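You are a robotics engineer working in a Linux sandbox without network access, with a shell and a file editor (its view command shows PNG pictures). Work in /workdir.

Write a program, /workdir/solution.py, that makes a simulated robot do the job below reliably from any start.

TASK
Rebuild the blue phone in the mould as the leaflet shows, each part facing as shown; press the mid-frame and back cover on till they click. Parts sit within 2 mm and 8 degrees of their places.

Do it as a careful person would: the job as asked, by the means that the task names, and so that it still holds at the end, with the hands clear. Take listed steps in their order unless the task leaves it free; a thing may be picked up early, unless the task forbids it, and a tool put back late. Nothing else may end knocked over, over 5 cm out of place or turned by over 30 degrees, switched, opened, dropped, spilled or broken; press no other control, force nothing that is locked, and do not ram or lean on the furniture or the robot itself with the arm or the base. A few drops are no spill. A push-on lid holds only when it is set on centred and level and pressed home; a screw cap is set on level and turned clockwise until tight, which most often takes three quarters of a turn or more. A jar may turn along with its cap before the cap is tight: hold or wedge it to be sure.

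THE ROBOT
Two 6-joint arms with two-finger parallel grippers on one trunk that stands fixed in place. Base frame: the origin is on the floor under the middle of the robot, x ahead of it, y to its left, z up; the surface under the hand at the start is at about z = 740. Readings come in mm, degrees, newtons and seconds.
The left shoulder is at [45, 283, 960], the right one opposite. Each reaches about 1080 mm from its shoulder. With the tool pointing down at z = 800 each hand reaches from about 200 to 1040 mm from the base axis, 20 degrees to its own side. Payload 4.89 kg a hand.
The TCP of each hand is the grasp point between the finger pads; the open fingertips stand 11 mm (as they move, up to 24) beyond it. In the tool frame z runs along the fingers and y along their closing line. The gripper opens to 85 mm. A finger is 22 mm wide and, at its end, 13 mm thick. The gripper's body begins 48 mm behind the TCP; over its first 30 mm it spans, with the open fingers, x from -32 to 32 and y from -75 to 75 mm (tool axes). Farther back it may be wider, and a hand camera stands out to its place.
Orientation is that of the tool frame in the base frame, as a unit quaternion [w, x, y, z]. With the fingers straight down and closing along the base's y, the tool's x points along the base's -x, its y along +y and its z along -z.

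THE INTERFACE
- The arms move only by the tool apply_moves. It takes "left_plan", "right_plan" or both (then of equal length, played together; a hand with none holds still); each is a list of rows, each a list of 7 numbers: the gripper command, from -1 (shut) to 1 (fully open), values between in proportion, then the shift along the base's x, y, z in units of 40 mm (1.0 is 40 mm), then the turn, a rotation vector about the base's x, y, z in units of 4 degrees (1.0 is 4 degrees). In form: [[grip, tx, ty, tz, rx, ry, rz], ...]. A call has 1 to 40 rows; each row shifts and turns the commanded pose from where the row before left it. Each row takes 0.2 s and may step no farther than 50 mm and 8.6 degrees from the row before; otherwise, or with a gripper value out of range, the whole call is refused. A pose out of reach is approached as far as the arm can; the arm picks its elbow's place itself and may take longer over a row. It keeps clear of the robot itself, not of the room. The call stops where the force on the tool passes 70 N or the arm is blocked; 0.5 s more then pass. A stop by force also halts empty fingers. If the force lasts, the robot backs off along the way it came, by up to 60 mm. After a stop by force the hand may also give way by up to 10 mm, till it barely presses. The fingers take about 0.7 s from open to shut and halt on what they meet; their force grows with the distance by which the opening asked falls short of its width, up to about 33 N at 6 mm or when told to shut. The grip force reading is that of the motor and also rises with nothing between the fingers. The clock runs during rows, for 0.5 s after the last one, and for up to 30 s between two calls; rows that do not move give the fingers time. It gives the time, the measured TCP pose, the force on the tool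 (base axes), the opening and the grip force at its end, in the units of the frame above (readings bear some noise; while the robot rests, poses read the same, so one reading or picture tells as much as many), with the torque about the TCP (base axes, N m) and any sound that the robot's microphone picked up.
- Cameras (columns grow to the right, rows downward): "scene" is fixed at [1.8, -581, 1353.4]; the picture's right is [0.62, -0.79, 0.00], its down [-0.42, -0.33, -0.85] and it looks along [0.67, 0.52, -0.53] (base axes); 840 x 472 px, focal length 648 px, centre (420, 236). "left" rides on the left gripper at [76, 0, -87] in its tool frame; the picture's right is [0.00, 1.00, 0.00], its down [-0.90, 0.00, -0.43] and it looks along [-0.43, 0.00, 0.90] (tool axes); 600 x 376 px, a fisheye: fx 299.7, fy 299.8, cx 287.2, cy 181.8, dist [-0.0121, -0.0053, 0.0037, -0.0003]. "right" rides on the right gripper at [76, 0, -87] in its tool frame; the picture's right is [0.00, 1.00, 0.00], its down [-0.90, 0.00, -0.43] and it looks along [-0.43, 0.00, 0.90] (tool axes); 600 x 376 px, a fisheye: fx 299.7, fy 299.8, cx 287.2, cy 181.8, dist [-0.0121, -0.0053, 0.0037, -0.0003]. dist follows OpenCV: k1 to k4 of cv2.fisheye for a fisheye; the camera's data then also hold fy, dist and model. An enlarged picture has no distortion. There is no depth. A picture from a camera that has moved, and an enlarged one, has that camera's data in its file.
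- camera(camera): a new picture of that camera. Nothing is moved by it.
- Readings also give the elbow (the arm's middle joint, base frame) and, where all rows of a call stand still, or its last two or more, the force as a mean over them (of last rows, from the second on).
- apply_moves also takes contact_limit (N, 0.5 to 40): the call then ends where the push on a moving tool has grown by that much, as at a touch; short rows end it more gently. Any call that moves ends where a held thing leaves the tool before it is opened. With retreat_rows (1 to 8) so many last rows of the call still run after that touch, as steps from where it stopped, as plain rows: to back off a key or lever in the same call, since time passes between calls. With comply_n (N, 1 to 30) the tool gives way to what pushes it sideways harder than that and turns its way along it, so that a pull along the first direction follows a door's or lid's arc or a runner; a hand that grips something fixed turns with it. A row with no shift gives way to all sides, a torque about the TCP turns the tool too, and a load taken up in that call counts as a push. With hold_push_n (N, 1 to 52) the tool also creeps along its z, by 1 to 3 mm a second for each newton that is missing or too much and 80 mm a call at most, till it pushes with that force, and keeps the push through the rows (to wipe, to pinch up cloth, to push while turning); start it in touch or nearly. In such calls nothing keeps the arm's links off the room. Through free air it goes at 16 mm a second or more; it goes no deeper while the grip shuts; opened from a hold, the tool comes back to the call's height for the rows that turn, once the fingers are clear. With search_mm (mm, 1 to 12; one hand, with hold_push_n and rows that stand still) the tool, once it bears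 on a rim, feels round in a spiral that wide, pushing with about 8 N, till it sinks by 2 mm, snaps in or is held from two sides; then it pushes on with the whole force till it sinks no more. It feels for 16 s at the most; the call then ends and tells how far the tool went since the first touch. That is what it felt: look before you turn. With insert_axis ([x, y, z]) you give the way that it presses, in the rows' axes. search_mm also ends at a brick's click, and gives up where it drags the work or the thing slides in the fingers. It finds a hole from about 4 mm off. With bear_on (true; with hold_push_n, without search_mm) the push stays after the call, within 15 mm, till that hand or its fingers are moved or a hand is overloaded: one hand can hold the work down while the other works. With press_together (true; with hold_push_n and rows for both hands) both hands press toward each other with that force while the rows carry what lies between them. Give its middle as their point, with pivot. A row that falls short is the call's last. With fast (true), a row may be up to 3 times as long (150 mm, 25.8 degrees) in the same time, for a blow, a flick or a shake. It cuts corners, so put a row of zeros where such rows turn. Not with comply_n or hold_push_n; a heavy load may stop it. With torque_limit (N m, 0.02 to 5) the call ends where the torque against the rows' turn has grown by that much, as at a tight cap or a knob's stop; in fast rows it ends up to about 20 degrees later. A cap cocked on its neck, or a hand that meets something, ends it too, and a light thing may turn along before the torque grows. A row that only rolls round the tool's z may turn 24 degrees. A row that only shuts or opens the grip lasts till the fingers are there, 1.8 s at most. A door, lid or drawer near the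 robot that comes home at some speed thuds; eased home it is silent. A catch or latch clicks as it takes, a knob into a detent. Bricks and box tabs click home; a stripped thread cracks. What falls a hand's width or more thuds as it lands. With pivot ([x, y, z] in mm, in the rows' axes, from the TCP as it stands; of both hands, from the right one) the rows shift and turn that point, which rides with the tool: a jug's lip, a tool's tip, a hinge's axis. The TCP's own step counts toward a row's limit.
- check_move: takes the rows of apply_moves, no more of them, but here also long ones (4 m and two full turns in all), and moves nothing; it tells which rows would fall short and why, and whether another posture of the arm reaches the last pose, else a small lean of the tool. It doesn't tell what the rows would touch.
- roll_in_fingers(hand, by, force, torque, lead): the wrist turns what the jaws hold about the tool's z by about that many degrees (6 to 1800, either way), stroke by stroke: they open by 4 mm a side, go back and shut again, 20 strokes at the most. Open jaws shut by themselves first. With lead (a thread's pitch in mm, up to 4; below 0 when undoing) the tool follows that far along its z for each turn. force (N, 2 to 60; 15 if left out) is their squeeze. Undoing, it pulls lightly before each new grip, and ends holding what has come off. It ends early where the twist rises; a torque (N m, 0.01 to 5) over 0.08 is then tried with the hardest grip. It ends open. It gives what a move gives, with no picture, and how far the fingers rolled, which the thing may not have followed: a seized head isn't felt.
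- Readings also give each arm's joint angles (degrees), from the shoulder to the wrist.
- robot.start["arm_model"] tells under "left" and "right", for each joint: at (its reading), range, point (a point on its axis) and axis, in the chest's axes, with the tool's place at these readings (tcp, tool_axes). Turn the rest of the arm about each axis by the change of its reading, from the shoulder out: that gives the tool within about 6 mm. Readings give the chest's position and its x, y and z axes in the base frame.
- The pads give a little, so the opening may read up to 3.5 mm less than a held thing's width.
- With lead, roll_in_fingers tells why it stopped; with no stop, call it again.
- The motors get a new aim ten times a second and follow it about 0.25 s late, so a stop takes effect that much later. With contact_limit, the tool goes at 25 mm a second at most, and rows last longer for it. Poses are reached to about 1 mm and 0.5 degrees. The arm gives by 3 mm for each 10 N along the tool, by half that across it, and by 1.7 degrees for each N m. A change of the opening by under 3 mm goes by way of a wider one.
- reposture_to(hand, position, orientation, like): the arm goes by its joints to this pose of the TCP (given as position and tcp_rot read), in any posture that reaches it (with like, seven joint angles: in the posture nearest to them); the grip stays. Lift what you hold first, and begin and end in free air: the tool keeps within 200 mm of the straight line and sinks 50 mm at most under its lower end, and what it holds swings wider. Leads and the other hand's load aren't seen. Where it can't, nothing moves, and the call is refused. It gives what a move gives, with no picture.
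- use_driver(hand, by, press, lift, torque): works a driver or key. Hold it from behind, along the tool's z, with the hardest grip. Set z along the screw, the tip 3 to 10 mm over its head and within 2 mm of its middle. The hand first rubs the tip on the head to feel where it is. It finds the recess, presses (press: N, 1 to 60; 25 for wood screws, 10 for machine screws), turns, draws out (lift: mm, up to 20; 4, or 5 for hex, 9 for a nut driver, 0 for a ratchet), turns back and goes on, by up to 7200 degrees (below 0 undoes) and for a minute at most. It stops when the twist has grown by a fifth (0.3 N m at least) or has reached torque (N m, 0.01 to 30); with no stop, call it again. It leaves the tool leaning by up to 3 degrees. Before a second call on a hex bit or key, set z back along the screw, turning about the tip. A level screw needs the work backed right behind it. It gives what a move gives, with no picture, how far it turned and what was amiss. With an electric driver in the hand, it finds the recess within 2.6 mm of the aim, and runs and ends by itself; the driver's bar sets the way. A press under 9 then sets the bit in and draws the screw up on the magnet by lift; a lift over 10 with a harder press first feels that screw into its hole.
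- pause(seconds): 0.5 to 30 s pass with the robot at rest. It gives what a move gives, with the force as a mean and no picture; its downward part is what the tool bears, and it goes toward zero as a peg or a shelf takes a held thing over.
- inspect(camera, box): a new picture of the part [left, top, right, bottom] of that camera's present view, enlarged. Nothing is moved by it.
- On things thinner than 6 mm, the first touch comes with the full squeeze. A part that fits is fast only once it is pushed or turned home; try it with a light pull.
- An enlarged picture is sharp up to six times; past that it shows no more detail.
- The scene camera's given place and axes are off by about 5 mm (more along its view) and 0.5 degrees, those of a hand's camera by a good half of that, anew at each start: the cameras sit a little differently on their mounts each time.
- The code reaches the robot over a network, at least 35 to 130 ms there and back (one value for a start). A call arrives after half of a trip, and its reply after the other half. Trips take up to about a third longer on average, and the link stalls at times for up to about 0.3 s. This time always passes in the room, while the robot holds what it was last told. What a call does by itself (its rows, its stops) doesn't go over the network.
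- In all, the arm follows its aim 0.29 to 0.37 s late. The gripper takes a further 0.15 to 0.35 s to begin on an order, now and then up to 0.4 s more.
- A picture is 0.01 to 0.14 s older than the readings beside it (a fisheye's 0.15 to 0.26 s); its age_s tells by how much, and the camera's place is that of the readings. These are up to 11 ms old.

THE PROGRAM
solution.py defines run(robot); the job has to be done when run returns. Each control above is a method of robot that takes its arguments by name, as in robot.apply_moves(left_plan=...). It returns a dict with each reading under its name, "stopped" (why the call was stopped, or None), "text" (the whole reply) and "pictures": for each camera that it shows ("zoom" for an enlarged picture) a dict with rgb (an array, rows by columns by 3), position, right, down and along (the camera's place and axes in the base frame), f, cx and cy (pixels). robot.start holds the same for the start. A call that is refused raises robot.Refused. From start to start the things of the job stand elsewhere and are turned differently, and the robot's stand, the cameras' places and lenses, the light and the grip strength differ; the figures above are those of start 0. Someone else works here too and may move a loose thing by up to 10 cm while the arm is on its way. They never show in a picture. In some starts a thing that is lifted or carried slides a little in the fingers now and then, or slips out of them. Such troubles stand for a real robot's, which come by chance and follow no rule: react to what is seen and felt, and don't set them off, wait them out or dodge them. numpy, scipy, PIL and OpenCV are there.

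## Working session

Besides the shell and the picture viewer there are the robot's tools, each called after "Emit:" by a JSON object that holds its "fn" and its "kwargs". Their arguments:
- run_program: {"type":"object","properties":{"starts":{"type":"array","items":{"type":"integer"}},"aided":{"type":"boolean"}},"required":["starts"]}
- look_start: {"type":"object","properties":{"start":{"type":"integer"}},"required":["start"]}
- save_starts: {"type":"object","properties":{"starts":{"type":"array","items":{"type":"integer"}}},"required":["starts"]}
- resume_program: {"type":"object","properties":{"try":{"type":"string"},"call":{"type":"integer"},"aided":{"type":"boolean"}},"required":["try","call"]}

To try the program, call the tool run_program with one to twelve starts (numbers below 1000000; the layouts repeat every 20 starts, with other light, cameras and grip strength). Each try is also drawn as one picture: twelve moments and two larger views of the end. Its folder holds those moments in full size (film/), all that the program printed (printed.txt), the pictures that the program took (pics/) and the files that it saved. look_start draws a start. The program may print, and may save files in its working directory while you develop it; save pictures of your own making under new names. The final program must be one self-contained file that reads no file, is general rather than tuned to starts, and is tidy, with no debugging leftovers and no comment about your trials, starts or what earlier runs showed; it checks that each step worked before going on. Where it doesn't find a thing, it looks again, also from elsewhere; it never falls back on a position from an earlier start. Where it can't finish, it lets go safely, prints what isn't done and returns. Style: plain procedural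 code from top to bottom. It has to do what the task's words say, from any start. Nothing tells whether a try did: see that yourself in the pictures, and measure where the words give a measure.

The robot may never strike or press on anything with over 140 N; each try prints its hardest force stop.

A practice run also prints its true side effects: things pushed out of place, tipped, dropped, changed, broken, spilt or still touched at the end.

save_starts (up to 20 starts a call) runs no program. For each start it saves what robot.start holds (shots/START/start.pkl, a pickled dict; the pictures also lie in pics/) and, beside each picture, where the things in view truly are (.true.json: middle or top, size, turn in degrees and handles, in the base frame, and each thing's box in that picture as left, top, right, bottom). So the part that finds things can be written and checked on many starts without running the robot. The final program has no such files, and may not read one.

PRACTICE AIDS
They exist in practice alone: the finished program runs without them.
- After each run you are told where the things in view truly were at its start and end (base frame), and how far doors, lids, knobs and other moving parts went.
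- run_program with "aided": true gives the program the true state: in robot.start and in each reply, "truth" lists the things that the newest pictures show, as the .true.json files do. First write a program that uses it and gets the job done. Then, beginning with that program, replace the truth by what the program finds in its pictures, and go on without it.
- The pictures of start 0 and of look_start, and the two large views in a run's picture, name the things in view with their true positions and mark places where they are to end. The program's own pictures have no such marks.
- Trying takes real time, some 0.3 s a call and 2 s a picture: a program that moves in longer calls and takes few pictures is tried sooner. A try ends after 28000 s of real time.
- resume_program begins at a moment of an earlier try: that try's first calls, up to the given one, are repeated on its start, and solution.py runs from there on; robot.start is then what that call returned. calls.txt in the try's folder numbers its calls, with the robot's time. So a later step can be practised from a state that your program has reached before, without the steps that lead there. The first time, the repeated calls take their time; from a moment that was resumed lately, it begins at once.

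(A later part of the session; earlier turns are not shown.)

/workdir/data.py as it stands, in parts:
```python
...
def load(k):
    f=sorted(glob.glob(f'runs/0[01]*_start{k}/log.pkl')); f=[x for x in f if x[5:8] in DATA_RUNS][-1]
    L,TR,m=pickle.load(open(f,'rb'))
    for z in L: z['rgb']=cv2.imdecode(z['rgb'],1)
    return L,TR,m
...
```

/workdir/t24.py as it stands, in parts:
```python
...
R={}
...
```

```bash
cd /workdir; cat src/f_find.py src/g_handle.py src/h_job.py
```

```text
# ---------------------------------------------------------------- finding things

TILES = [(x, y, TABLE + 4) for x, rows in zip((-285, -95, 95, 285), (1, -1, 1, -1)) for y in (-90, 95)[::rows]]
FAR_TILES = [(x, 250, TABLE + 4) for x in (230, -230)]
LEAST_MERIT = {'back cover': 0.75, 'motor': 0.85, 'mould': 0.9}


def convincing(name, found, leeway=0):
    return found is not None and found.support > 0.45 and merit(found) > LEAST_MERIT.get(name, 1.15) - leeway


def blockers(name, held=()):
    """The bodies at the mould that may hide a thing."""
    places = {'mould': world.mould, **others(name, world.placed), **dict(held)}
    return [(BODIES[other], place) for other, place in places.items() if other != name]


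def find_mould(hand):
    for x, y in [(540, 0), (540, 250), (400, -100), (680, -100), (400, 150)]:
        point = np.array([x, y, BENCH_HEIGHT - TABLE])
        move(hand, viewpoint(hand, point, 0, 430, 16), rest=2)
        found = recognise([look(hand, point, 270)], 'mould', point, 190, 15)
        if convincing('mould', found):
            return pose((*found.pose[:2, 3], point[2]), (0, 0, yaw_of(found.pose)))
    raise Trouble('the mould was not found')


def calibrate(hand):
    """Corrects the camera's mount, and the mould's pose, by views with the wrist turned four ways."""
    centre, sights = world.mould[:3, 3], []
    for turn in (-135, -45, 45, 135):
        view = view_from(hand, centre, 100, easy_yaw(hand, centre) + turn, 250, 13)
        found = recognise([view], 'mould', centre, 25, 15)
        if convincing('mould', found):
            sights.append((view.camera, inv(view.camera) @ found.pose))
    if len(sights) < 3:
        raise Trouble('the mould could not be seen well enough')

    def misfit(x):
        mould = pose((*x[6:8], centre[2]), (0, 0, x[8]))
        errors = [six_of(inv(mould) @ camera @ pose_of(x[:6]) @ seen) * [1, 1, 1, 4, 4, 4] for camera, seen in sights]
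        return np.r_[np.ravel(errors), x[:6] * [0.1, 0.1, 0.1, 1.5, 1.5, 1.5]]

    x = least_squares(misfit, np.r_[np.zeros(6), centre[:2], yaw_of(world.mould)], loss='soft_l1').x
    hand.mount = hand.mount @ pose_of(x[:6])
    world.mould = pose((*x[6:8], centre[2]), (0, 0, x[8]))


def gauge_fingertips(hand):
    """Touches the bare pad and looks at the mould, to learn where the fingertips end in the camera's picture."""
    hand.asked, errors = 12, []
    tool = upright(carry(world.mould, (0, 0, PAD + tip_length(12))), square_yaw(hand, world.mould[:3, 3]))
    travel(hand, raised(tool, 8))
    for _ in range(3):
        if touch(hand, raised(tool, -5)):
            found = fit([look(hand, world.mould[:3, 3], 85)], 'mould', world.mould, spread(3, 0.3), 4)
            if found.support > 0.5:
                errors.append(carry(inv(hand.aim) @ found.pose, (0, 0, PAD))[2] - tip_length(hand.opening))
        back_off(hand, 5)
    if not errors:
        raise Trouble('the fingertips could not be gauged on the mould')
    hand.mount = raised(hand.mount, -np.mean(errors))


def wide_views(points, turn):
    views = []
    for point in points:
        hand = hand_for(point)
        views.append((point, view_from(hand, point, 155, wrap(yaw_of(world.mould), 90) + turn, 400, 16)))
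    return views


def sightings(name, views, leans, rejected):
    """Where a part may lie, going by wide views, the likeliest point first."""
    body, known = BODIES[name], height_map(others(name))
    known[known <= np.minimum(height_map({}), 2)] = -100

    def handicap(eye, rays):
        levels = [eye + rays * (world.mould[2, 3] + z - eye[2]) / rays[:, 2:] for z in (TABLE + 1, 0, 8)]
        x, y, _ = on_bench(levels[0]).T
        beyond = (abs(x) > 400) | (y < BENCH_EDGE) | (y > LEAFLET_FOOT + np.where(abs(x) < 130, 35, 125))
        doubts = [norm((levels[1] - point)[:, :2], axis=1) < 12 for point in rejected]
        doubts.append((abs(x) > BENCH_SIDE) | (y > LEAFLET_FOOT + 10))
        return 0.25 * (clearance(known, np.array(levels)) < 0).any(0) + 0.2 * sum(doubts) + 9 * beyond

    fits = []
    for lean in leans:
        guesses = [(*found, view) for at, view in views for found in search(view, name, at, 105, lean, 4, handicap)]
        fits += [(score, fit([view], name, guess, spread(5, 12), 1.3 * pixel_size(body)))
                 for score, guess, view in sorted(guesses, key=lambda guess: -guess[0])[:6]]
    points = []
    for _, found in sorted(fits, key=lambda pair: -2 * pair[0] - merit(pair[1])):
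        point = carry(found.pose, body.middle)
        if all(norm(point - other) > 12 for other in points):
            points.append(point)
    return points[:3]


def places_to_look(name, survey, rejected):
    """Yields points where a part may lie, looking ever more widely."""
    last = [centre_of(name)] if name in world.parts else []
    yield from last
    for lean in (40, 180):
        yield from sightings(name, survey, [lean], rejected)
    for turn in (0, 90, -90):
        for points in (last, carry(world.mould, TILES), carry(world.mould, FAR_TILES)):
            yield from sightings(name, wide_views(points, turn), [40, 180], rejected)


def settled(name, found):
    """A part's pose, made to rest on what is under it, and exactly flat if it lies face up over level ground."""
    body, heights = BODIES[name], height_map(others(name))
    underside = carry(found.pose, hull_points(name) * [1, 1, 0])
    ground = (underside[:, 2] - clearance(heights, inset(underside, 2))).max()
    level = np.mean(underside[:, 2] - clearance(heights, underside) > ground - 0.1) > 0.65
    if not level or tilt_of(found.pose) > min(11, 150 / body.radius) or not -8 < found.pose[2, 3] - ground < 5.5:
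        gap = clearance(-widened(-heights, 1.5), carry(found.pose, body.points)).min()
        gap = max(gap, -1.5) if is_large(name) else gap
        sight = sum(view.camera[:3, 3] - found.pose[:3, 3] for view in found.views)
        return pose(-gap * (gap < 4.5) * sight / sight[2]) @ found.pose
    flat = pose((*found.pose[:2, 3], ground), (0, 0, yaw_of(found.pose)))
    flat = fit(found.views, name, flat, spread((2, 2, 3), (0.1, 0.1, 3)), 1.5, blockers(name)).pose
    return pose((*flat[:2, 3], ground), (0, 0, yaw_of(flat)))


def plausible(name, found):
    """Whether a part in this pose would be neither sunk in the bench nor afloat."""
    points = carry(found.pose, BODIES[name].points)
    return (clearance(-widened(-height_map({}), 2), points).min() > -7
            and clearance(widened(height_map(others(name)), 2), points).min() < 6)


def find(name, survey=()):
    """Measures how a part lies. A fair match will do where other views have shown one at the same place."""
    body, fair, rejected = BODIES[name], [], []
    for attempt, point in enumerate(places_to_look(name, survey, rejected)):
        views = close_views(point, 1.1 * body.radius + 22, attempt + len(world.failed))
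        matches = []
        for lean in (60, 180):
            if not any(merit(found) > 1.3 for found in matches):
                found = recognise(views, name, point, max(22, 0.7 * body.radius), lean, blockers(name))
                matches += [found] if convincing(name, found, 0.2) and plausible(name, found) else []
        if not matches:
            rejected.append(point)
            continue
        found = max(matches, key=merit)
        centre = carry(found.pose, body.middle)
        if convincing(name, found) or any(norm(centre - at) < 5 for at in fair):
            world.parts[name] = settled(name, found)
            return
        fair.append(centre)
    raise Trouble(f'the {name} was not found')


# ---------------------------------------------------------------- handling
# A hold is the pose of a part in the tool's axes, and whether that is known well enough to seat the part.

SQUEEZE = 3


def holding(hand):
    return hand.opening > hand.asked + 1.4


def let_go(hand):
    set_opening(hand, hand.opening + 2 * GAP)
    back_off(hand, 30)


def watch(hand, name, hold, view, leeway):
    """Measures the held part anew. A small one that has slid by more than leeway is no longer known."""
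    doubt = spread((1.5, 1.5, 0.02), (0.3, 0.3, 1 if name == 'motor' else 3)) if is_small(name) else spread(3, 6)
    found = refit([view], name, hand.aim @ hold.pose, doubt)
    place = inv(hand.aim) @ found.pose
    slid = is_small(name) and deviation(name, place, hold.pose)[0] > leeway
    hold.known &= holding(hand) and found.support > 0.45 and not slid
    if hold.known:
        hold.pose = place


def hover(hand, name, tips, opening):
    """Brings the fingertips to just over a pose by a last look at a part, and gives the hand's pose for it or None."""
    body, tool = BODIES[name], tips @ pose((0, 0, -tip_length(opening - 2 * GAP)))
    hand.asked = opening
    if travel(hand, tool @ pose((0, 0, -35))) or touch(hand, tool @ pose((0, 0, -12 if opening else -30)), 4):
        return None
    doubt = spread((1.5, 1.5, 0.3), (0.5, 0.5, 2)) if is_small(name) else spread(1.5, 1.5)
    found = refit([look(hand, centre_of(name), body.radius + 10)], name, world.parts[name], doubt, blockers(name))
    shift = (found.pose @ inv(world.parts[name]) @ tips)[:3, 3] - tips[:3, 3]
    if found.support < 0.4 or norm(shift) > 4.5 or norm(six_of(inv(tool) @ hand.aim)[3:]) > 3:
        return None
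    tool, world.parts[name] = pose(0.7 * shift) @ tool, pose(0.7 * shift) @ world.parts[name]
    return None if touch(hand, tool @ pose((0, 0, -8)), 5) else tool


def approach(hand, name, grasp):
    """Brings the open fingers round a part, and tells whether they got there."""
    tool, beyond = hover(hand, name, grasp.pose, grasp.width + 2 * GAP), 2.5 * grasp.grounded
    if tool is None:
        return False
    short = touch(hand, tool @ pose((0, 0, beyond)))
    grasp.flush &= short > 0
    return short - beyond < min(2.2, grasp.bite)


def pick(hand, name, grasp):
    """Takes hold of a part and lifts it. Gives the hold, or None if the fingers didn't get it."""
    if approach(hand, name, grasp):
        for asked in grasp.width - SQUEEZE - np.array([0, 3.2, 6.4]):
            if not holding(hand):
                set_opening(hand, max(0, asked))
    if not holding(hand) or hand.opening > grasp.width + 3:
        if hand.asked < grasp.width:
            set_opening(hand, grasp.width + 2 * GAP)
        back_off(hand, 30)
        return None
    hold = SimpleNamespace(pose=inv(hand.aim) @ world.parts[name], known=grasp.flush or not is_small(name))
    if grasp.flush:
        hold.pose[2, 3] = tip_length(hand.opening)
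    watch(hand, name, hold, look(hand, centre_of(name), BODIES[name].radius + 8), 4)
    move(hand, raised(hand.aim, 14), stride=7)
    if hold.known:
        watch(hand, name, hold, look(hand, (hand.aim @ hold.pose)[:3, 3], BODIES[name].radius + 8), 0.6)
    return hold


def take_to(hand, name, hold, goal):
    """Carries a held part slowly to a pose of the hand, low over all that lies on the way."""
    heights = np.maximum(0, widened(height_map(others(name)), 25))
    fingers = hand_points(hand.opening) + (0, 0, tip_length(hand.opening))
    points = np.r_[fingers, carry(hold.pose, hull_points(name))]
    path = path_through(hand, [*turning_points(hand.aim, goal), goal], 15)
    path = [raised(tool, 7 - clearance(heights, carry(tool, points)).min()) for tool in path]
    return move(hand, *path, goal, stride=25, rest=2)


def lay_down(hand, name, hold):
    """Lays a held part on a free spot, as nearly face up and as nearly turned to its seat as the hand can."""
    pitch = np.degrees(np.arctan2(hold.pose[0, 2], -hold.pose[2, 2]))
    lean = pose(turn=(0, np.clip(pitch, -greatest_lean(-1), greatest_lean(1)), 0))
    fingers, options = hand_points(hand.opening) + (0, 0, tip_length(hand.opening)), []
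    for turn in (0, 90, 180, 270):
        spot = free_spot(name, turn)
        tool = upright((0, 0, 0), yaw_of(spot @ inv(hold.pose))) @ lean
        corners = carry(tool @ hold.pose, hull_points(name))
        lowest = np.r_[corners, carry(tool, fingers)][:, 2].min()
        tool[:3, 3] = spot[:3, 3] - (*corners[:, :2].mean(0), lowest)
        reach = leaflet_overlap(carry(tool, fingers), spot[:3, 3])
        twist = abs(wrist_turn(hand, tool))
        options.append((abs(wrap(turn)) / 2 + twist / 3 + 1000 * (twist > WRIST_RANGE - 10) + 20 * reach, tool))
    tool = min(options, key=lambda option: option[0])[1]
    take_to(hand, name, hold, raised(tool, 12))
    if holding(hand):
        touch(hand, raised(tool, -4), 1.5)


def bring_to_seat(hand, name, hold, seat):
    """Steers a held part by sight to just over its seat, and tells whether it is there."""
    base = 'mould' if is_large(name) else 'screen frame'
    home = world.mould if is_large(name) else world.parts[base]
    in_phone = widened(height_map(others(name, world.placed)), 1)
    if take_to(hand, name, hold, raised(seat @ inv(hold.pose), 12)):
        return False
    spare = 0
    for attempt in range(18):
        view = look(hand, seat[:3, 3], max(45, BODIES[name].radius + 12))
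        watch(hand, name, hold, view, 0.6)
        tips = seat @ inv(hold.pose) @ pose((0, 0, tip_length(hand.opening)))
        height = release_height(name, carry(tips, hand_points(hand.opening)), in_phone) + spare
        found = refit([view], base, home, spread(1.2, 0.15), blockers(base, {name: hand.aim @ hold.pose}))
        if not hold.known or height > 8 or found.support < 0.3:
            break
        target = raised(found.pose @ inv(home) @ seat, height)
        sideways, heights = deviation(name, hand.aim @ hold.pose, target)
        if sideways < 0.45 + 0.25 * is_large(name) + 0.035 * attempt and abs(heights.mean()) < 1:
            return True
        error = six_of(inv(hand.aim) @ target @ inv(hold.pose))
        goal = hand.aim @ pose_of(error * (1 if norm(error[:3]) > 2.5 else max(0.3, 1 / (attempt + 1))))
        spare += 0.6 * bool(move(hand, raised(goal, 3), goal, stride=3, rest=2, contact_limit=3))
    move(hand, raised(hand.aim, 20), stride=10)
    return False


def drag_part(hand, name, drag):
    world.failed += [drag.pose, pose(centre_of(name)), heading(name, drag.shift)]
    tool = hover(hand, name, drag.pose, 0)
    if tool is not None and touch(hand, raised(tool, -6)):
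        motion = pose(centre_of(name) + drag.shift, (0, 0, drag.turn)) @ pose(-centre_of(name))
        move(hand, motion @ hand.aim, stride=2, hold_push_n=3)
        world.parts[name] = motion @ world.parts[name]
    back_off(hand, 30)


def push_part(hand, name, push):
    world.failed += [pose(centre_of(name)), heading(name, push.shift)]
    tool = hover(hand, name, push.pose, 0)
    if tool is not None and not touch(hand, tool):
        move(hand, pose(push.shift) @ tool, stride=4, contact_limit=6)
        world.parts[name] = pose(hand.aim[:3, 3] - tool[:3, 3]) @ world.parts[name]
    back_off(hand, 30)


def transfer(hand, name, grasp):
    """Picks a part up and puts it down: in the grasp's seat if it can, else on a free spot. Tells if it was seated."""
    hold = pick(hand, name, grasp)
    if hold is None:
        world.failed.append(grasp.pose)
        return False
    seated = hold.known and grasp.seat is not None and bring_to_seat(hand, name, hold, grasp.seat)
    if not seated and holding(hand):
        lay_down(hand, name, hold)
    place = hand.aim @ hold.pose
    world.parts[name] = grasp.seat if seated else raised(place, -clearance(height_map(others(name)), place[:3, 3]))
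    let_go(hand)
    return seated


def move_part(name, to_seat):
    """Takes a part one step toward its seat, or toward a free spot.

    Tells whether it should now be in its seat. Otherwise the part has been looked for anew.
    """
    hand, drags = hand_for(centre_of(name)), tried(pose(centre_of(name)))
    nudge = choose_nudge(hand, name) if to_seat and name not in PRESSED and drags < 1.6 and off_seat(name) < 5 else None
    if nudge:
        drag_part(hand, name, nudge)
        world.parts[name] = nearest_seat(name, world.parts[name])
        return True
    grasp = choose_grasp(hand, name, to_seat)
    drag = choose_drag(hand, name, to_seat) if grasp is None or (grasp.cost > 7 and drags < 0.2) else None
    push = choose_push(hand, name, to_seat) if is_large(name) and (grasp is None or grasp.cost > 20) else None
    best = min(filter(None, (grasp, drag, push)), key=lambda option: option.cost, default=None)
    if best is None:
        world.failed.append(pose(centre_of(name)))
    elif best is drag:
        drag_part(hand, name, drag)
    elif best is push:
        push_part(hand, name, push)
    elif transfer(hand, name, grasp):
        return True
    find(name)
    return False


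def clicked():
    return 'snap' in world.sounds or 'click' in world.sounds


def press(name):
    """Presses a part on until it clicks, in its middle, since a push near an end would lever the clips open."""
    hand, top = world.hand, carry(world.parts[name], (0, 0, BODIES[name].size[2]))
    tool = raised(upright(top, square_yaw(hand, top)), tip_length(0))
    hand.asked = 0
    travel(hand, raised(tool, 10))
    touch(hand, raised(tool, -4))
    for force in (10, 14, 20, 28):
        if not clicked():
            play(hand, [[0] * 6] * 6, hold_push_n=force)
    back_off(hand, 25)
    hand.aim = reading(hand.side)
    return clicked()


# ---------------------------------------------------------------- the job

ATTEMPTS = 20


def align(views, name, place):
    """Corrects the views' cameras by a thing whose pose is known."""
    for view in views:
        found = refit([view], name, place, spread(2, 0.2), blockers(name))
        if found.support > 0.35:
            view.camera, view.play = place @ inv(found.pose) @ view.camera, 0.1


def misplaced(names, attempt):
    """Looks at parts in the phone, and gives the fits of those that aren't in their seats, by name."""
    radius = max(BODIES[name].radius for name in names)
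    views = close_views(seat_of(names[0])[:3, 3] + (0, 0, 3), max(radius + 10, 35), attempt)
    align(views, *(('mould', world.mould) if is_large(names[0]) else ('screen frame', world.parts['screen frame'])))
    wrong = {}
    for name in names:
        found = refit(views, name, world.parts.get(name, seat_of(name)), spread(1.5, 4), blockers(name))
        seat = nearest_seat(name, found.pose)
        sideways, heights = deviation(name, found.pose, seat)
        seated = found.support > 0.4 and sideways < 1.6 and heights.max() < (5 if name in PRESSED else 1.2)
        if name == 'screen frame' and not seated:
            return {name: found}
        if name == 'screen frame':
            world.parts[name] = pose((*found.pose[:2, 3], seat[2, 3]), (0, 0, yaw_of(found.pose)))
            align(views, name, world.parts[name])
        elif seated:
            world.parts[name] = seat
        else:
            wrong[name] = found
    return wrong


def check_phone(names):
    """Takes the latest part that two looks show out of its seat off the list of placed ones.

    The parts that ride in a displaced screen frame are forgotten until it is back in the mould.
    """
    for name in reversed(misplaced(sorted(names, key=ORDER.index), 0)):
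        found = misplaced([name], 1).get(name)
        if found:
            world.placed.remove(name)
            for rider in world.placed if name == 'screen frame' else []:
                world.parts.pop(rider, None)
            if convincing(name, found, -0.2):
                world.parts[name] = found.pose
            else:
                find(name)
            return


def footprint(name):
    return cv2.convexHull(np.float32(carry(world.parts[name], hull_points(name))[:, :2]))


def in_the_way(name):
    """Whether a loose part lies on the mould or on another part."""
    x, y, z = on_bench(carry(world.parts[name], hull_points(name))).T
    below = [other for other in others(name) if centre_of(other)[2] < centre_of(name)[2]]
    return (((abs(x) < 48) & (abs(y) < 80) & (z > 1)).any()
            or any(cv2.intersectConvexConvex(footprint(name), footprint(other))[0] > 20 for other in below))


def put_aside(name):
    for _ in range(ATTEMPTS):
        if not in_the_way(name):
            return
        move_part(name, False)
    raise Trouble(f'the {name} could not be put aside')


def prepare():
    """Finds the mould and the parts, calibrates both hands and clears the mould."""
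    move(world.idle, rest_pose(world.idle))
    world.mould = find_mould(world.hand)
    calibrate(world.hand)
    change_hands()
    calibrate(world.hand)
    survey = wide_views(carry(world.mould, TILES[::world.hand.sign]), 0)
    for name in sorted(ORDER, key=lambda name: -BODIES[name].radius):
        find(name, survey)
    for name in sorted(ORDER, key=lambda name: -centre_of(name)[2]):
        put_aside(name)
    gauge_fingertips(world.hand)
    change_hands()
    gauge_fingertips(world.hand)


def assemble():
    attempts = dict.fromkeys(ORDER, 0)
    while len(world.placed) < len(ORDER):
        name = next(name for name in ORDER if name not in world.placed)
        attempts[name] += 1
        if attempts[name] > ATTEMPTS:
            raise Trouble(f'the {name} could not be seated')
        world.sounds, on_phone = '', 'screen frame' in world.placed and in_the_way(name)
        if on_phone and name in PRESSED:
            put_aside(name)
        elif move_part(name, True) or name in PRESSED and off_seat(name) < 1.6:
            world.placed.append(name)
            check_phone([name] if name in PRESSED else world.placed)
            if name in PRESSED and name in world.placed and not press(name):
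                world.placed.remove(name)
        elif on_phone:
            check_phone(['screen frame'])
        if name == 'mid-frame' and not in_the_way(name):
            check_phone(world.placed)
    if 'pop' in world.sounds:
        del world.placed[-len(PRESSED):]
        raise Trouble('a clip has popped open')


def clear_hands():
    """Sets down what the working hand may still hold, and takes the hand away."""
    hand = world.hand
    if holding(hand):
        touch(hand, raised(hand.aim, -80), 2)
        let_go(hand)
    hand.asked = min(85, max(hand.asked, hand.opening))
    move(hand, raised(hand.aim, max(0, BENCH_HEIGHT + 200 - hand.aim[2, 3])), rest_pose(hand))


def run(robot):
    world.robot, world.reply = robot, robot.start
    world.parts, world.placed, world.failed, world.sounds = {}, [], [], ''
    world.hand, world.idle = new_hand('left'), new_hand('right')
    try:
        prepare()
        assemble()
        print('The phone is rebuilt.')
    except (Trouble, robot.Refused) as trouble:
        print(f'Stopped: {trouble}. Not done:', ', '.join(name for name in ORDER if name not in world.placed))
    clear_hands()
```

```bash
cd /workdir; ls runs | tail -12; cat tail_drop.py; cat drops.py; ls runs/044_start58; grep -n -i -E "lay|spot" runs/044_start58/printed.txt | head -40
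```

```text
043_start50
043_start51
043_start54
043_start58
044_start33
044_start42
044_start45
044_start47
044_start52
044_start54
044_start56
044_start58


DROPS={}; RNG=[]
_take=take_to
def take_to(hand,name,hold,goal):
    if not RNG:
        RNG.append(np.random.default_rng(int(abs(world.mould[:2,3].sum())*1000)))
        for n in ORDER: DROPS[n]={'screen frame':1,'mid-frame':2,'back cover':2}.get(n,0)
    if sys._getframe(1).f_code.co_name=='bring_to_seat' and DROPS[name]>0:
        DROPS[name]-=1
        heights = np.maximum(0, widened(height_map(others(name)), 25))
        fingers = hand_points(hand.opening) + (0, 0, tip_length(hand.opening))
        points = np.r_[fingers, carry(hold.pose, hull_points(name))]
        path = path_through(hand, [*turning_points(hand.aim, goal), goal], 15)
        path = [raised(tool, 7 - clearance(heights, carry(tool, points)).min()) for tool in path]
        d=RNG[0].uniform(*{'screen frame':(40,68),'mid-frame':(36,58),'back cover':(36,85)}[name])
        k=max(1,sum(norm((t-goal)[:2,3])>d for t in path))
        move(hand,*path[:k],stride=25,rest=0); asked=hand.asked
        hand.asked=hand.opening+8
        r=move(hand,*path[k:],raised(goal,15),stride=25,rest=2); set_opening(hand,asked)
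        log('######## DROP',name,round(d))
        return r
    return _take(hand,name,hold,goal)
import re,glob,sys
for d in sorted(glob.glob(f'/workdir/runs/{sys.argv[1]}_*')):
    L=open(d+'/log.txt').read().split('\n'); out=[]
    for i,l in enumerate(L):
        m=re.match(r'\[(\d+)\] ######## DROP (.*) (\d+)$',l)
        if m:
            n=m[2]; steps=0; f=''
            for k in L[i+1:]:
                if not f and f'] find {n}' in k: f=re.search(r'tilt ([\d.]+)',k)[1]
                if '==== move_part' in k:
                    nm=re.search(r'move_part (.*) (True|False)',k)[1]
                    if nm!=n and steps and False: break
                    order=['screen frame','logic board','camera','earpiece','jack','motor','port board','speaker','battery','mid-frame','back cover']
                    if order.index(nm)>order.index(n): break
                    steps+=1
            out.append(f'{n[:6]}@{m[1]} t{f} n{steps}')
    print(d[-7:],' | '.join(out))
calls.txt
film
film.png
log.txt
pics
printed.txt
solution.py
states.pkl
views.pkl
```

```bash
cd /workdir; cat tail_dev.py; python drops.py 044 | cut -c1-260 | head -60
```

```text
import pickle,time,sys
np.set_printoptions(suppress=True,precision=2,linewidth=200)
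VIEWS=[]; TRUTH={}; STATES=[]
NAMES={'screen frame':'pocketed screen frame','logic board':'blue logic board','jack':'headphone jack module','earpiece':'silver earpiece module','camera':'square rear camera','speaker':'black and white loudspeaker','port board':'green port board','motor':'round vibration motor','battery':'yellow-banded battery','mid-frame':'small mid-frame','back cover':'blue back cover'}
LOG=open('log.txt','w'); T0=time.process_time()
def log(*a): print(f'[{world.robot.n}]',*a,file=LOG,flush=True)
def note(r):
    t=r.get('truth') or []
    if isinstance(t,dict): t=t.get('things',[])
    for x in t: TRUTH[x['name']]=x
class Spy:
    def __init__(s,r): s.r=r; s.start=r.start; s.Refused=r.Refused; s.n=0; note(r.start)
    def __getattr__(s,k):
        def f(**a):
            r=getattr(s.r,k)(**a); note(r); s.n+=1
            if r.get('heard'): log('HEARD',r['heard'])
            if r.get('stopped'): log('   stop',sys._getframe(3).f_code.co_name,sys._getframe(4).f_code.co_name,str(r['stopped'])[:110],r.get(world.hand.side+'_wrist_force'))
            return r
        return f
def tr(name):
    t=TRUTH.get(NAMES.get(name)); return t and (t['centre'],t['yaw'],t['tilt'])
_look=look
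def look(hand,point,radius):
    v=_look(hand,point,radius); v.n=len(VIEWS)
    VIEWS.append(dict(png=cv2.imencode('.jpg',v.rgb.astype(np.uint8),[1,96])[1],f=v.f,centre=v.centre,camera=v.camera,aim=hand.aim,mount=hand.mount,opening=hand.opening,side=hand.side,call=world.robot.n,fits=[],truth=dict(TRUTH),by=sys._getframe(1).f_code.co_name,point=point,parts=dict(world.parts),placed=list(world.placed),mould=getattr(world,'mould',None)))
    return v
_fit=refit
def refit(views,name,guess,*a):
    r=_fit(views,name,guess,*a); by=sys._getframe(1).f_code.co_name
    if by in ('watch','hover','bring_to_seat','misplaced','align','gauge_fingertips'):
        for v in views: VIEWS[v.n]['fits'].append((name,VIEWS[v.n]['camera']@inv(v.camera)@r.pose))
        if by!='align' or r.support<.6: log('   ',by,'v',views[0].n,name,f's{r.support:.2f} c{r.colour:.2f}',six_of(inv(guess)@r.pose),tr(name) if by in ('misplaced','hover') else '')
    return r
_rec=recognise
def recognise(views,name,*a):
    r=_rec(views,name,*a)
    if r:
        for v in views: VIEWS[v.n]['fits'].append((name,r.pose))
        log('  recognise v',views[0].n,name,f's{r.support:.2f} c{r.colour:.2f}',carry(r.pose,BODIES[name].middle),f'yaw {yaw_of(r.pose):.1f} tilt {tilt_of(r.pose):.1f}',tr(name))
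    else: log('  recognise v',views[0].n,name,None,tr(name))
    return r
_dev=deviation
def deviation(name,place,target):
    r=_dev(name,place,target); by=sys._getframe(1).f_code.co_name
    if by!='watch': log('      dev',by,name,f'side {r[0]:.2f} h {r[1].min():.2f}..{r[1].max():.2f}',six_of(inv(target)@place))
    return r
def traced(fn,show):
    f=globals()[fn]
    def g(*a):
        r=f(*a); log(fn,*show(r,*a)); return r
    globals()[fn]=g
traced('find',lambda r,n,*a:(n,centre_of(n),f'yaw {yaw_of(world.parts[n]):.1f} tilt {tilt_of(world.parts[n]):.1f}',tr(n),f'cpu {time.process_time()-T0:.0f}'))
traced('sightings',lambda r,n,v,l,j:(n,l,np.array(r).round().tolist()))
traced('calibrate',lambda r,h:(h.side,six_of(h.mount),six_of(world.mould)))
traced('gauge_fingertips',lambda r,h:(h.side,six_of(h.mount)))
traced('choose_grasp',lambda r,h,n,t:(h.side,n,r and (' '.join(f'{k} {float(v):.1f}' for k,v in vars(r).items() if k not in('pose','seat')),'direct' if r.seat is not None else 'INDIRECT',f'wrist {wrist_turn(h,r.pose):.0f} lean {tilt_of(r.pose@DOWN):.0f}')))
traced('choose_drag',lambda r,h,n,t:(h.side,n,r and (f'cost {r.cost:.1f}',r.shift,r.pose[:3,3]-centre_of(n))))
traced('choose_nudge',lambda r,h,n:(n,r and (r.shift,round(r.turn,1),r.pose[:3,3]-centre_of(n))))
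traced('drag_part',lambda *a:())
traced('push_part',lambda *a:())
traced('choose_push',lambda r,h,n,t:(h.side,n,r and (f'cost {r.cost:.1f}',r.shift,r.pose[:3,3]-centre_of(n))))
traced('touch',lambda r,*a:(f'short {r:.1f}',))
traced('approach',lambda r,*a:(r,))
traced('pick',lambda r,h,n,g:(n,r and (r.known,six_of(DOWN@pose((0,0,-tip_length(h.opening)))@r.pose)),h.asked,h.opening,world.reply[h.side+'_finger_force']))
traced('release_height',lambda r,*a:()) if 0 else None
traced('lay_down',lambda r,h,n,*a:(n,on_bench(h.aim[:3,3]),holding(h)))
traced('bring_to_seat',lambda r,h,n,hold,s:(n,r,hold.known,holding(h),'height',((h.aim@hold.pose)[2,3]-s[2,3]).round(1)))
traced('misplaced',lambda r,*a:(list(r),))
traced('press',lambda r,*a:(r,))
_mp=move_part
def move_part(name,to_seat):
    STATES.append((world.robot.n,name,pickle.dumps({k:v for k,v in vars(world).items() if k not in('robot','reply')}))); log('==== move_part',name,to_seat,'clock',world.reply['clock'])
    return _mp(name,to_seat)
_run=run
def run(robot):
    try: _run(Spy(robot))
    finally:
        pickle.dump(VIEWS,open('views.pkl','wb')); pickle.dump(STATES,open('states.pkl','wb')); log('END',[(n,tr(n)) for n in ORDER]); print('calls',world.robot.n,'views',len(VIEWS),'cpu',round(time.process_time()-T0),'MB',__import__('resource').getrusage(0).ru_maxrss//1024)
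start33 screen@180 t1.8 n1 | mid-fr@441 t24.3 n20 | mid-fr@619 t24.4 n8 | back c@773 t25.6 n28 | back c@826 t154.5 n24
start42 screen@134 t23.4 n4 | mid-fr@424 t24.7 n15 | mid-fr@798 t21.4 n2 | back c@868 t20.8 n21 | back c@911 t24.9 n19
start45 screen@200 t17.7 n2 | mid-fr@428 t25.1 n14 | mid-fr@511 t19.7 n9 | back c@663 t21.7 n4 | back c@700 t21.6 n2
start47 screen@151 t22.6 n6 | mid-fr@441 t25.1 n10 | mid-fr@536 t7.5 n3 | back c@619 t13.9 n4 | back c@662 t14.5 n2
start52 screen@168 t8.9 n3 | mid-fr@430 t15.0 n12 | mid-fr@477 t19.3 n10 | back c@645 t10.9 n4 | back c@688 t22.3 n2
start54 screen@132 t2.1 n1 | mid-fr@478 t24.0 n7 | mid-fr@572 t6.5 n1 | back c@655 t20.8 n6 | back c@698 t13.6 n4
start56 screen@167 t1.9 n1 | mid-fr@400 t3.2 n11 | mid-fr@460 t24.9 n10 | back c@645 t22.1 n13 | back c@699 t10.9 n10
start58 screen@144 t21.8 n6 | mid-fr@496 t24.8 n7 | mid-fr@562 t10.4 n3 | back c@669 t9.8 n4 | back c@712 t25.1 n2
```

```bash
cd /workdir; grep -n -E "lay_down|stop " runs/044_start58/log.txt | grep -v -E "stop (touch|approach|hover|press|gauge|drag|pick)" | cut -c1-200; echo; for s in 33 42 45 47 52 54 56 58; do grep -h -E "choose_grasp .*(mid-frame|back cover|screen frame)|\] pick (mid-frame|back cover|screen frame)|drag_part|push_part" runs/044_start$s/log.txt runs/043_start$s/log.txt 2>/dev/null; done > /tmp/g.txt; wc -l /tmp/g.txt; head -5 /tmp/g.txt | cut -c1-300
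```

```text
58:[93] lay_down screen frame [309.61 -85.34  12.21] True
182:[206] lay_down screen frame [ 309.66 -129.1    12.47] True
259:[268]    stop bring_to_seat g stopped in row 5 (right hand): the force on the tool changed by as much as was asked; the commanded pose now l [0.2, -0.2, 0.1]
333:[326] lay_down earpiece [-103.74  -65.54   17.74] True
558:[473]    stop bring_to_seat g stopped in row 4 (left hand): the force on the tool changed by as much as was asked; the commanded pose now li [0.1, 0.9, 0.1]
654:[540] lay_down mid-frame [  42.61 -136.06   12.6 ] True
706:[581] lay_down mid-frame [310.8  -29.1   22.42] True
857:[694] lay_down back cover [-309.12   19.97   11.5 ] True
892:[731] lay_down back cover [-309.27  -47.89   12.82] True
908:[749]    stop bring_to_seat g stopped in row 5 (left hand): the force on the tool changed by as much as was asked; the commanded pose now li [-0.4, 0.2, 0.9]

1058 /tmp/g.txt
[125] drag_part
[168] choose_grasp right screen frame ('width 56.0 pitch 0.0 roll 0.0 slide 0.0 rise 0.5 bite 3.5 length 19.9 grounded 1.0 cramp 0.0 leaflet 0.0 flush 0.0 cost 2.2', 'direct', 'wrist 61 lean 4')
[177] pick screen frame (True, array([ -0.7 ,  -0.1 ,  -0.32,   0.4 ,  -0.43, -90.58])) 53.000000000000114 55.9 10.3
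[188] choose_grasp right screen frame ('width 56.0 pitch 0.0 roll 0.0 slide 0.0 rise 0.0 bite 4.0 length 19.9 grounded 0.0 cramp 0.0 leaflet 0.0 flush 0.0 cost 1.7', 'direct', 'wrist -7 lean 2')
[197] pick screen frame (True, array([  0.02,  -0.14,   0.  ,  -0.65,  -0.54, -89.97])) 53.00000000000006 56.0 10.2
```

```bash
cd /workdir; python - <<'E'
import json,glob,numpy as np
for s in range(20):
    T={}
    for f in glob.glob(f'shots/{s}/pics/*.true.json'):
        d=json.load(open(f)); d=d['things'] if isinstance(d,dict) else d
        for t in d: T[t['name']]=t
    if s==0: print(list(T))
    m=[t for n,t in T.items() if 'mould' in n]; fe=[t for n,t in T.items() if 'feeder' in n]
    if not m or not fe: print(s,'none'); continue
    m=m[0]; fe=fe[0]
    a=np.radians(-90); R=np.array([[np.cos(a),np.sin(a)],[-np.sin(a),np.cos(a)]])
    c=lambda t: np.array(t.get('centre') or t.get('middle'))
    print(s,m.get('yaw'),(R@(c(fe)-c(m))[:2]).round(),c(fe)[2],fe.get('size'),fe.get('yaw'))
E
sed -n 700,735p runs/044_start58/log.txt | cut -c1-240
```

```text
['pocketed screen frame', 'blue logic board', 'headphone jack module', 'silver earpiece module', 'square rear camera', 'black and white loudspeaker', 'green port board', 'round vibration motor', 'yellow-banded battery', 'small mid-frame', 'blue back cover', 'orange narrow plug', 'label', 'label feeder', 'orange wide plug', 'orange test lead']
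0 none
1 none
2 none
3 none
4 none
5 none
6 none
7 none
8 none
9 none
10 none
11 none
12 none
13 none
14 none
15 none
16 none
17 none
18 none
19 none
[575] approach True
[577]     watch v 209 mid-frame s0.81 c0.83 [-0.48 -0.61  0.72  0.12 -0.    0.58] 
[579]     watch v 210 mid-frame s0.83 c0.85 [-0.02 -0.06  0.04 -0.04  0.13 -0.  ] 
[579] pick mid-frame (True, array([ -0.74,   0.71,  -0.46,   0.18,   0.01, -89.45])) 53.00000000000004 56.1 6.3
[581]    stop touch g stopped in row 3 (left hand): the force on the tool changed by as much as was asked; the commanded pose now li [0.4, 0.6, -0.7]
[581] touch short 14.9
[581] lay_down mid-frame [310.8  -29.1   22.42] True
[588]   recognise v 211 mid-frame s0.94 c0.95 [ 460.67 -311.94  743.1 ] yaw -90.6 tilt 0.5 ([461.0, -312.0, 743.0], -90.0, 0)
[588] find mid-frame [ 460.66 -312.02  742.96] yaw -90.6 tilt 0.0 ([461.0, -312.0, 743.0], -90.0, 0) cpu 920
[592]     misplaced v 213 screen frame s0.78 c0.64 [ 0.    0.06 -0.   -0.02 -0.09 -0.02] ([490.0, 0.0, 759.0], -90.0, 0)
[592]       dev misplaced screen frame side 0.60 h -0.06..0.05 [ 0.4   0.43 -0.   -0.02 -0.09 -0.01]
[592]     misplaced v 213 logic board s0.84 c0.89 [ 0.45 -0.42 -0.08  1.66  0.05  0.09] ([518.0, -1.0, 761.0], -90.0, 0)
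[592]       dev misplaced logic board side 0.78 h -0.48..0.33 [ 0.44 -0.47 -0.08  1.66  0.05  0.11]
[592]     misplaced v 213 camera s0.74 c0.70 [ 0.27 -0.04 -0.05 -0.32 -0.22 -0.49] ([540.0, -20.0, 761.0], -90.0, 0)
[592]       dev misplaced camera side 0.33 h -0.10..0.00 [ 0.25 -0.09 -0.05 -0.32 -0.22 -0.47]
[592]     misplaced v 213 earpiece s0.93 c0.85 [-0.11 -0.24 -0.18 -0.98  0.02 -0.34] ([542.0, 0.0, 761.0], 89.0, 0)
[592]       dev misplaced earpiece side 0.25 h -0.25..-0.10 [-0.09 -0.18 -0.18 -0.98  0.02 -0.32]
[592]     misplaced v 213 jack s0.76 c0.85 [-0.19  0.08 -0.16 -0.45 -1.28 -0.48] ([540.0, 20.0, 761.0], -90.0, 0)
[592]       dev misplaced jack side 0.36 h -0.30..-0.01 [-0.21  0.01 -0.16 -0.45 -1.28 -0.46]
[592]     misplaced v 213 motor s0.94 c0.77 [ 0.58  0.32 -0.26 -0.6  -1.14  0.15] ([440.0, -20.0, 761.0], 48.0, 0)
[592]       dev misplaced motor side 0.63 h -0.37..-0.15 [ 0.53  0.31 -0.26 -0.6  -1.14  0.17]
[592]     misplaced v 213 port board s0.69 c0.80 [-0.03  0.32  0.04  0.4  -0.56  0.05] ([443.0, -3.0, 761.0], -90.0, 0)
[592]       dev misplaced port board side 0.27 h -0.11..0.19 [-0.02  0.26  0.04  0.4  -0.56  0.07]
[592]     misplaced v 213 speaker s0.95 c0.92 [-0.1   0.42 -0.27  0.53  1.76 -0.01] ([443.0, 17.0, 761.0], -90.0, 0)
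[592]       dev misplaced speaker side 0.37 h -0.57..0.02 [-0.09  0.35 -0.27  0.53  1.76  0.01]
[592]     misplaced v 213 battery s0.91 c0.87 [-0.02 -0.32  0.03  0.42  0.71  0.62] ([478.0, 0.0, 761.0], -89.0, 0)
[592]       dev misplaced battery side 0.71 h -0.41..0.48 [-0.02 -0.38  0.03  0.42  0.71  0.64]
[592] misplaced []
[592] ==== move_part mid-frame True clock 1700.1
[592] choose_grasp right mid-frame ('width 56.0 pitch 15.0 roll 0.0 slide -30.8 rise 5.2 bite 5.9 length 19.8 grounded 1.0 cramp 0.0 leaflet 0.0 flush 0.0 cost 16.1', 'INDIRECT', 'wrist 2 lean 15')
[592] choose_drag right mid-frame ('cost 9.2', array([-8.94, 15.62,  0.  ]), array([0.  , 0.  , 2.93]))
[594] touch short 0.0
[595]     hover v 215 mid-frame s0.95 c0.93 [-0.61  0.64 -0.63 -0.05 -0.24  0.15] ([461.0, -312.0, 743.0], -90.0, 0)
[596] touch short 0.0
[597]    stop touch g stopped in row 11 (right hand): the force on the tool changed by as much as was asked; the commanded pose now  [0.0, 1.3, 0.9]
[597] touch short 6.4
```

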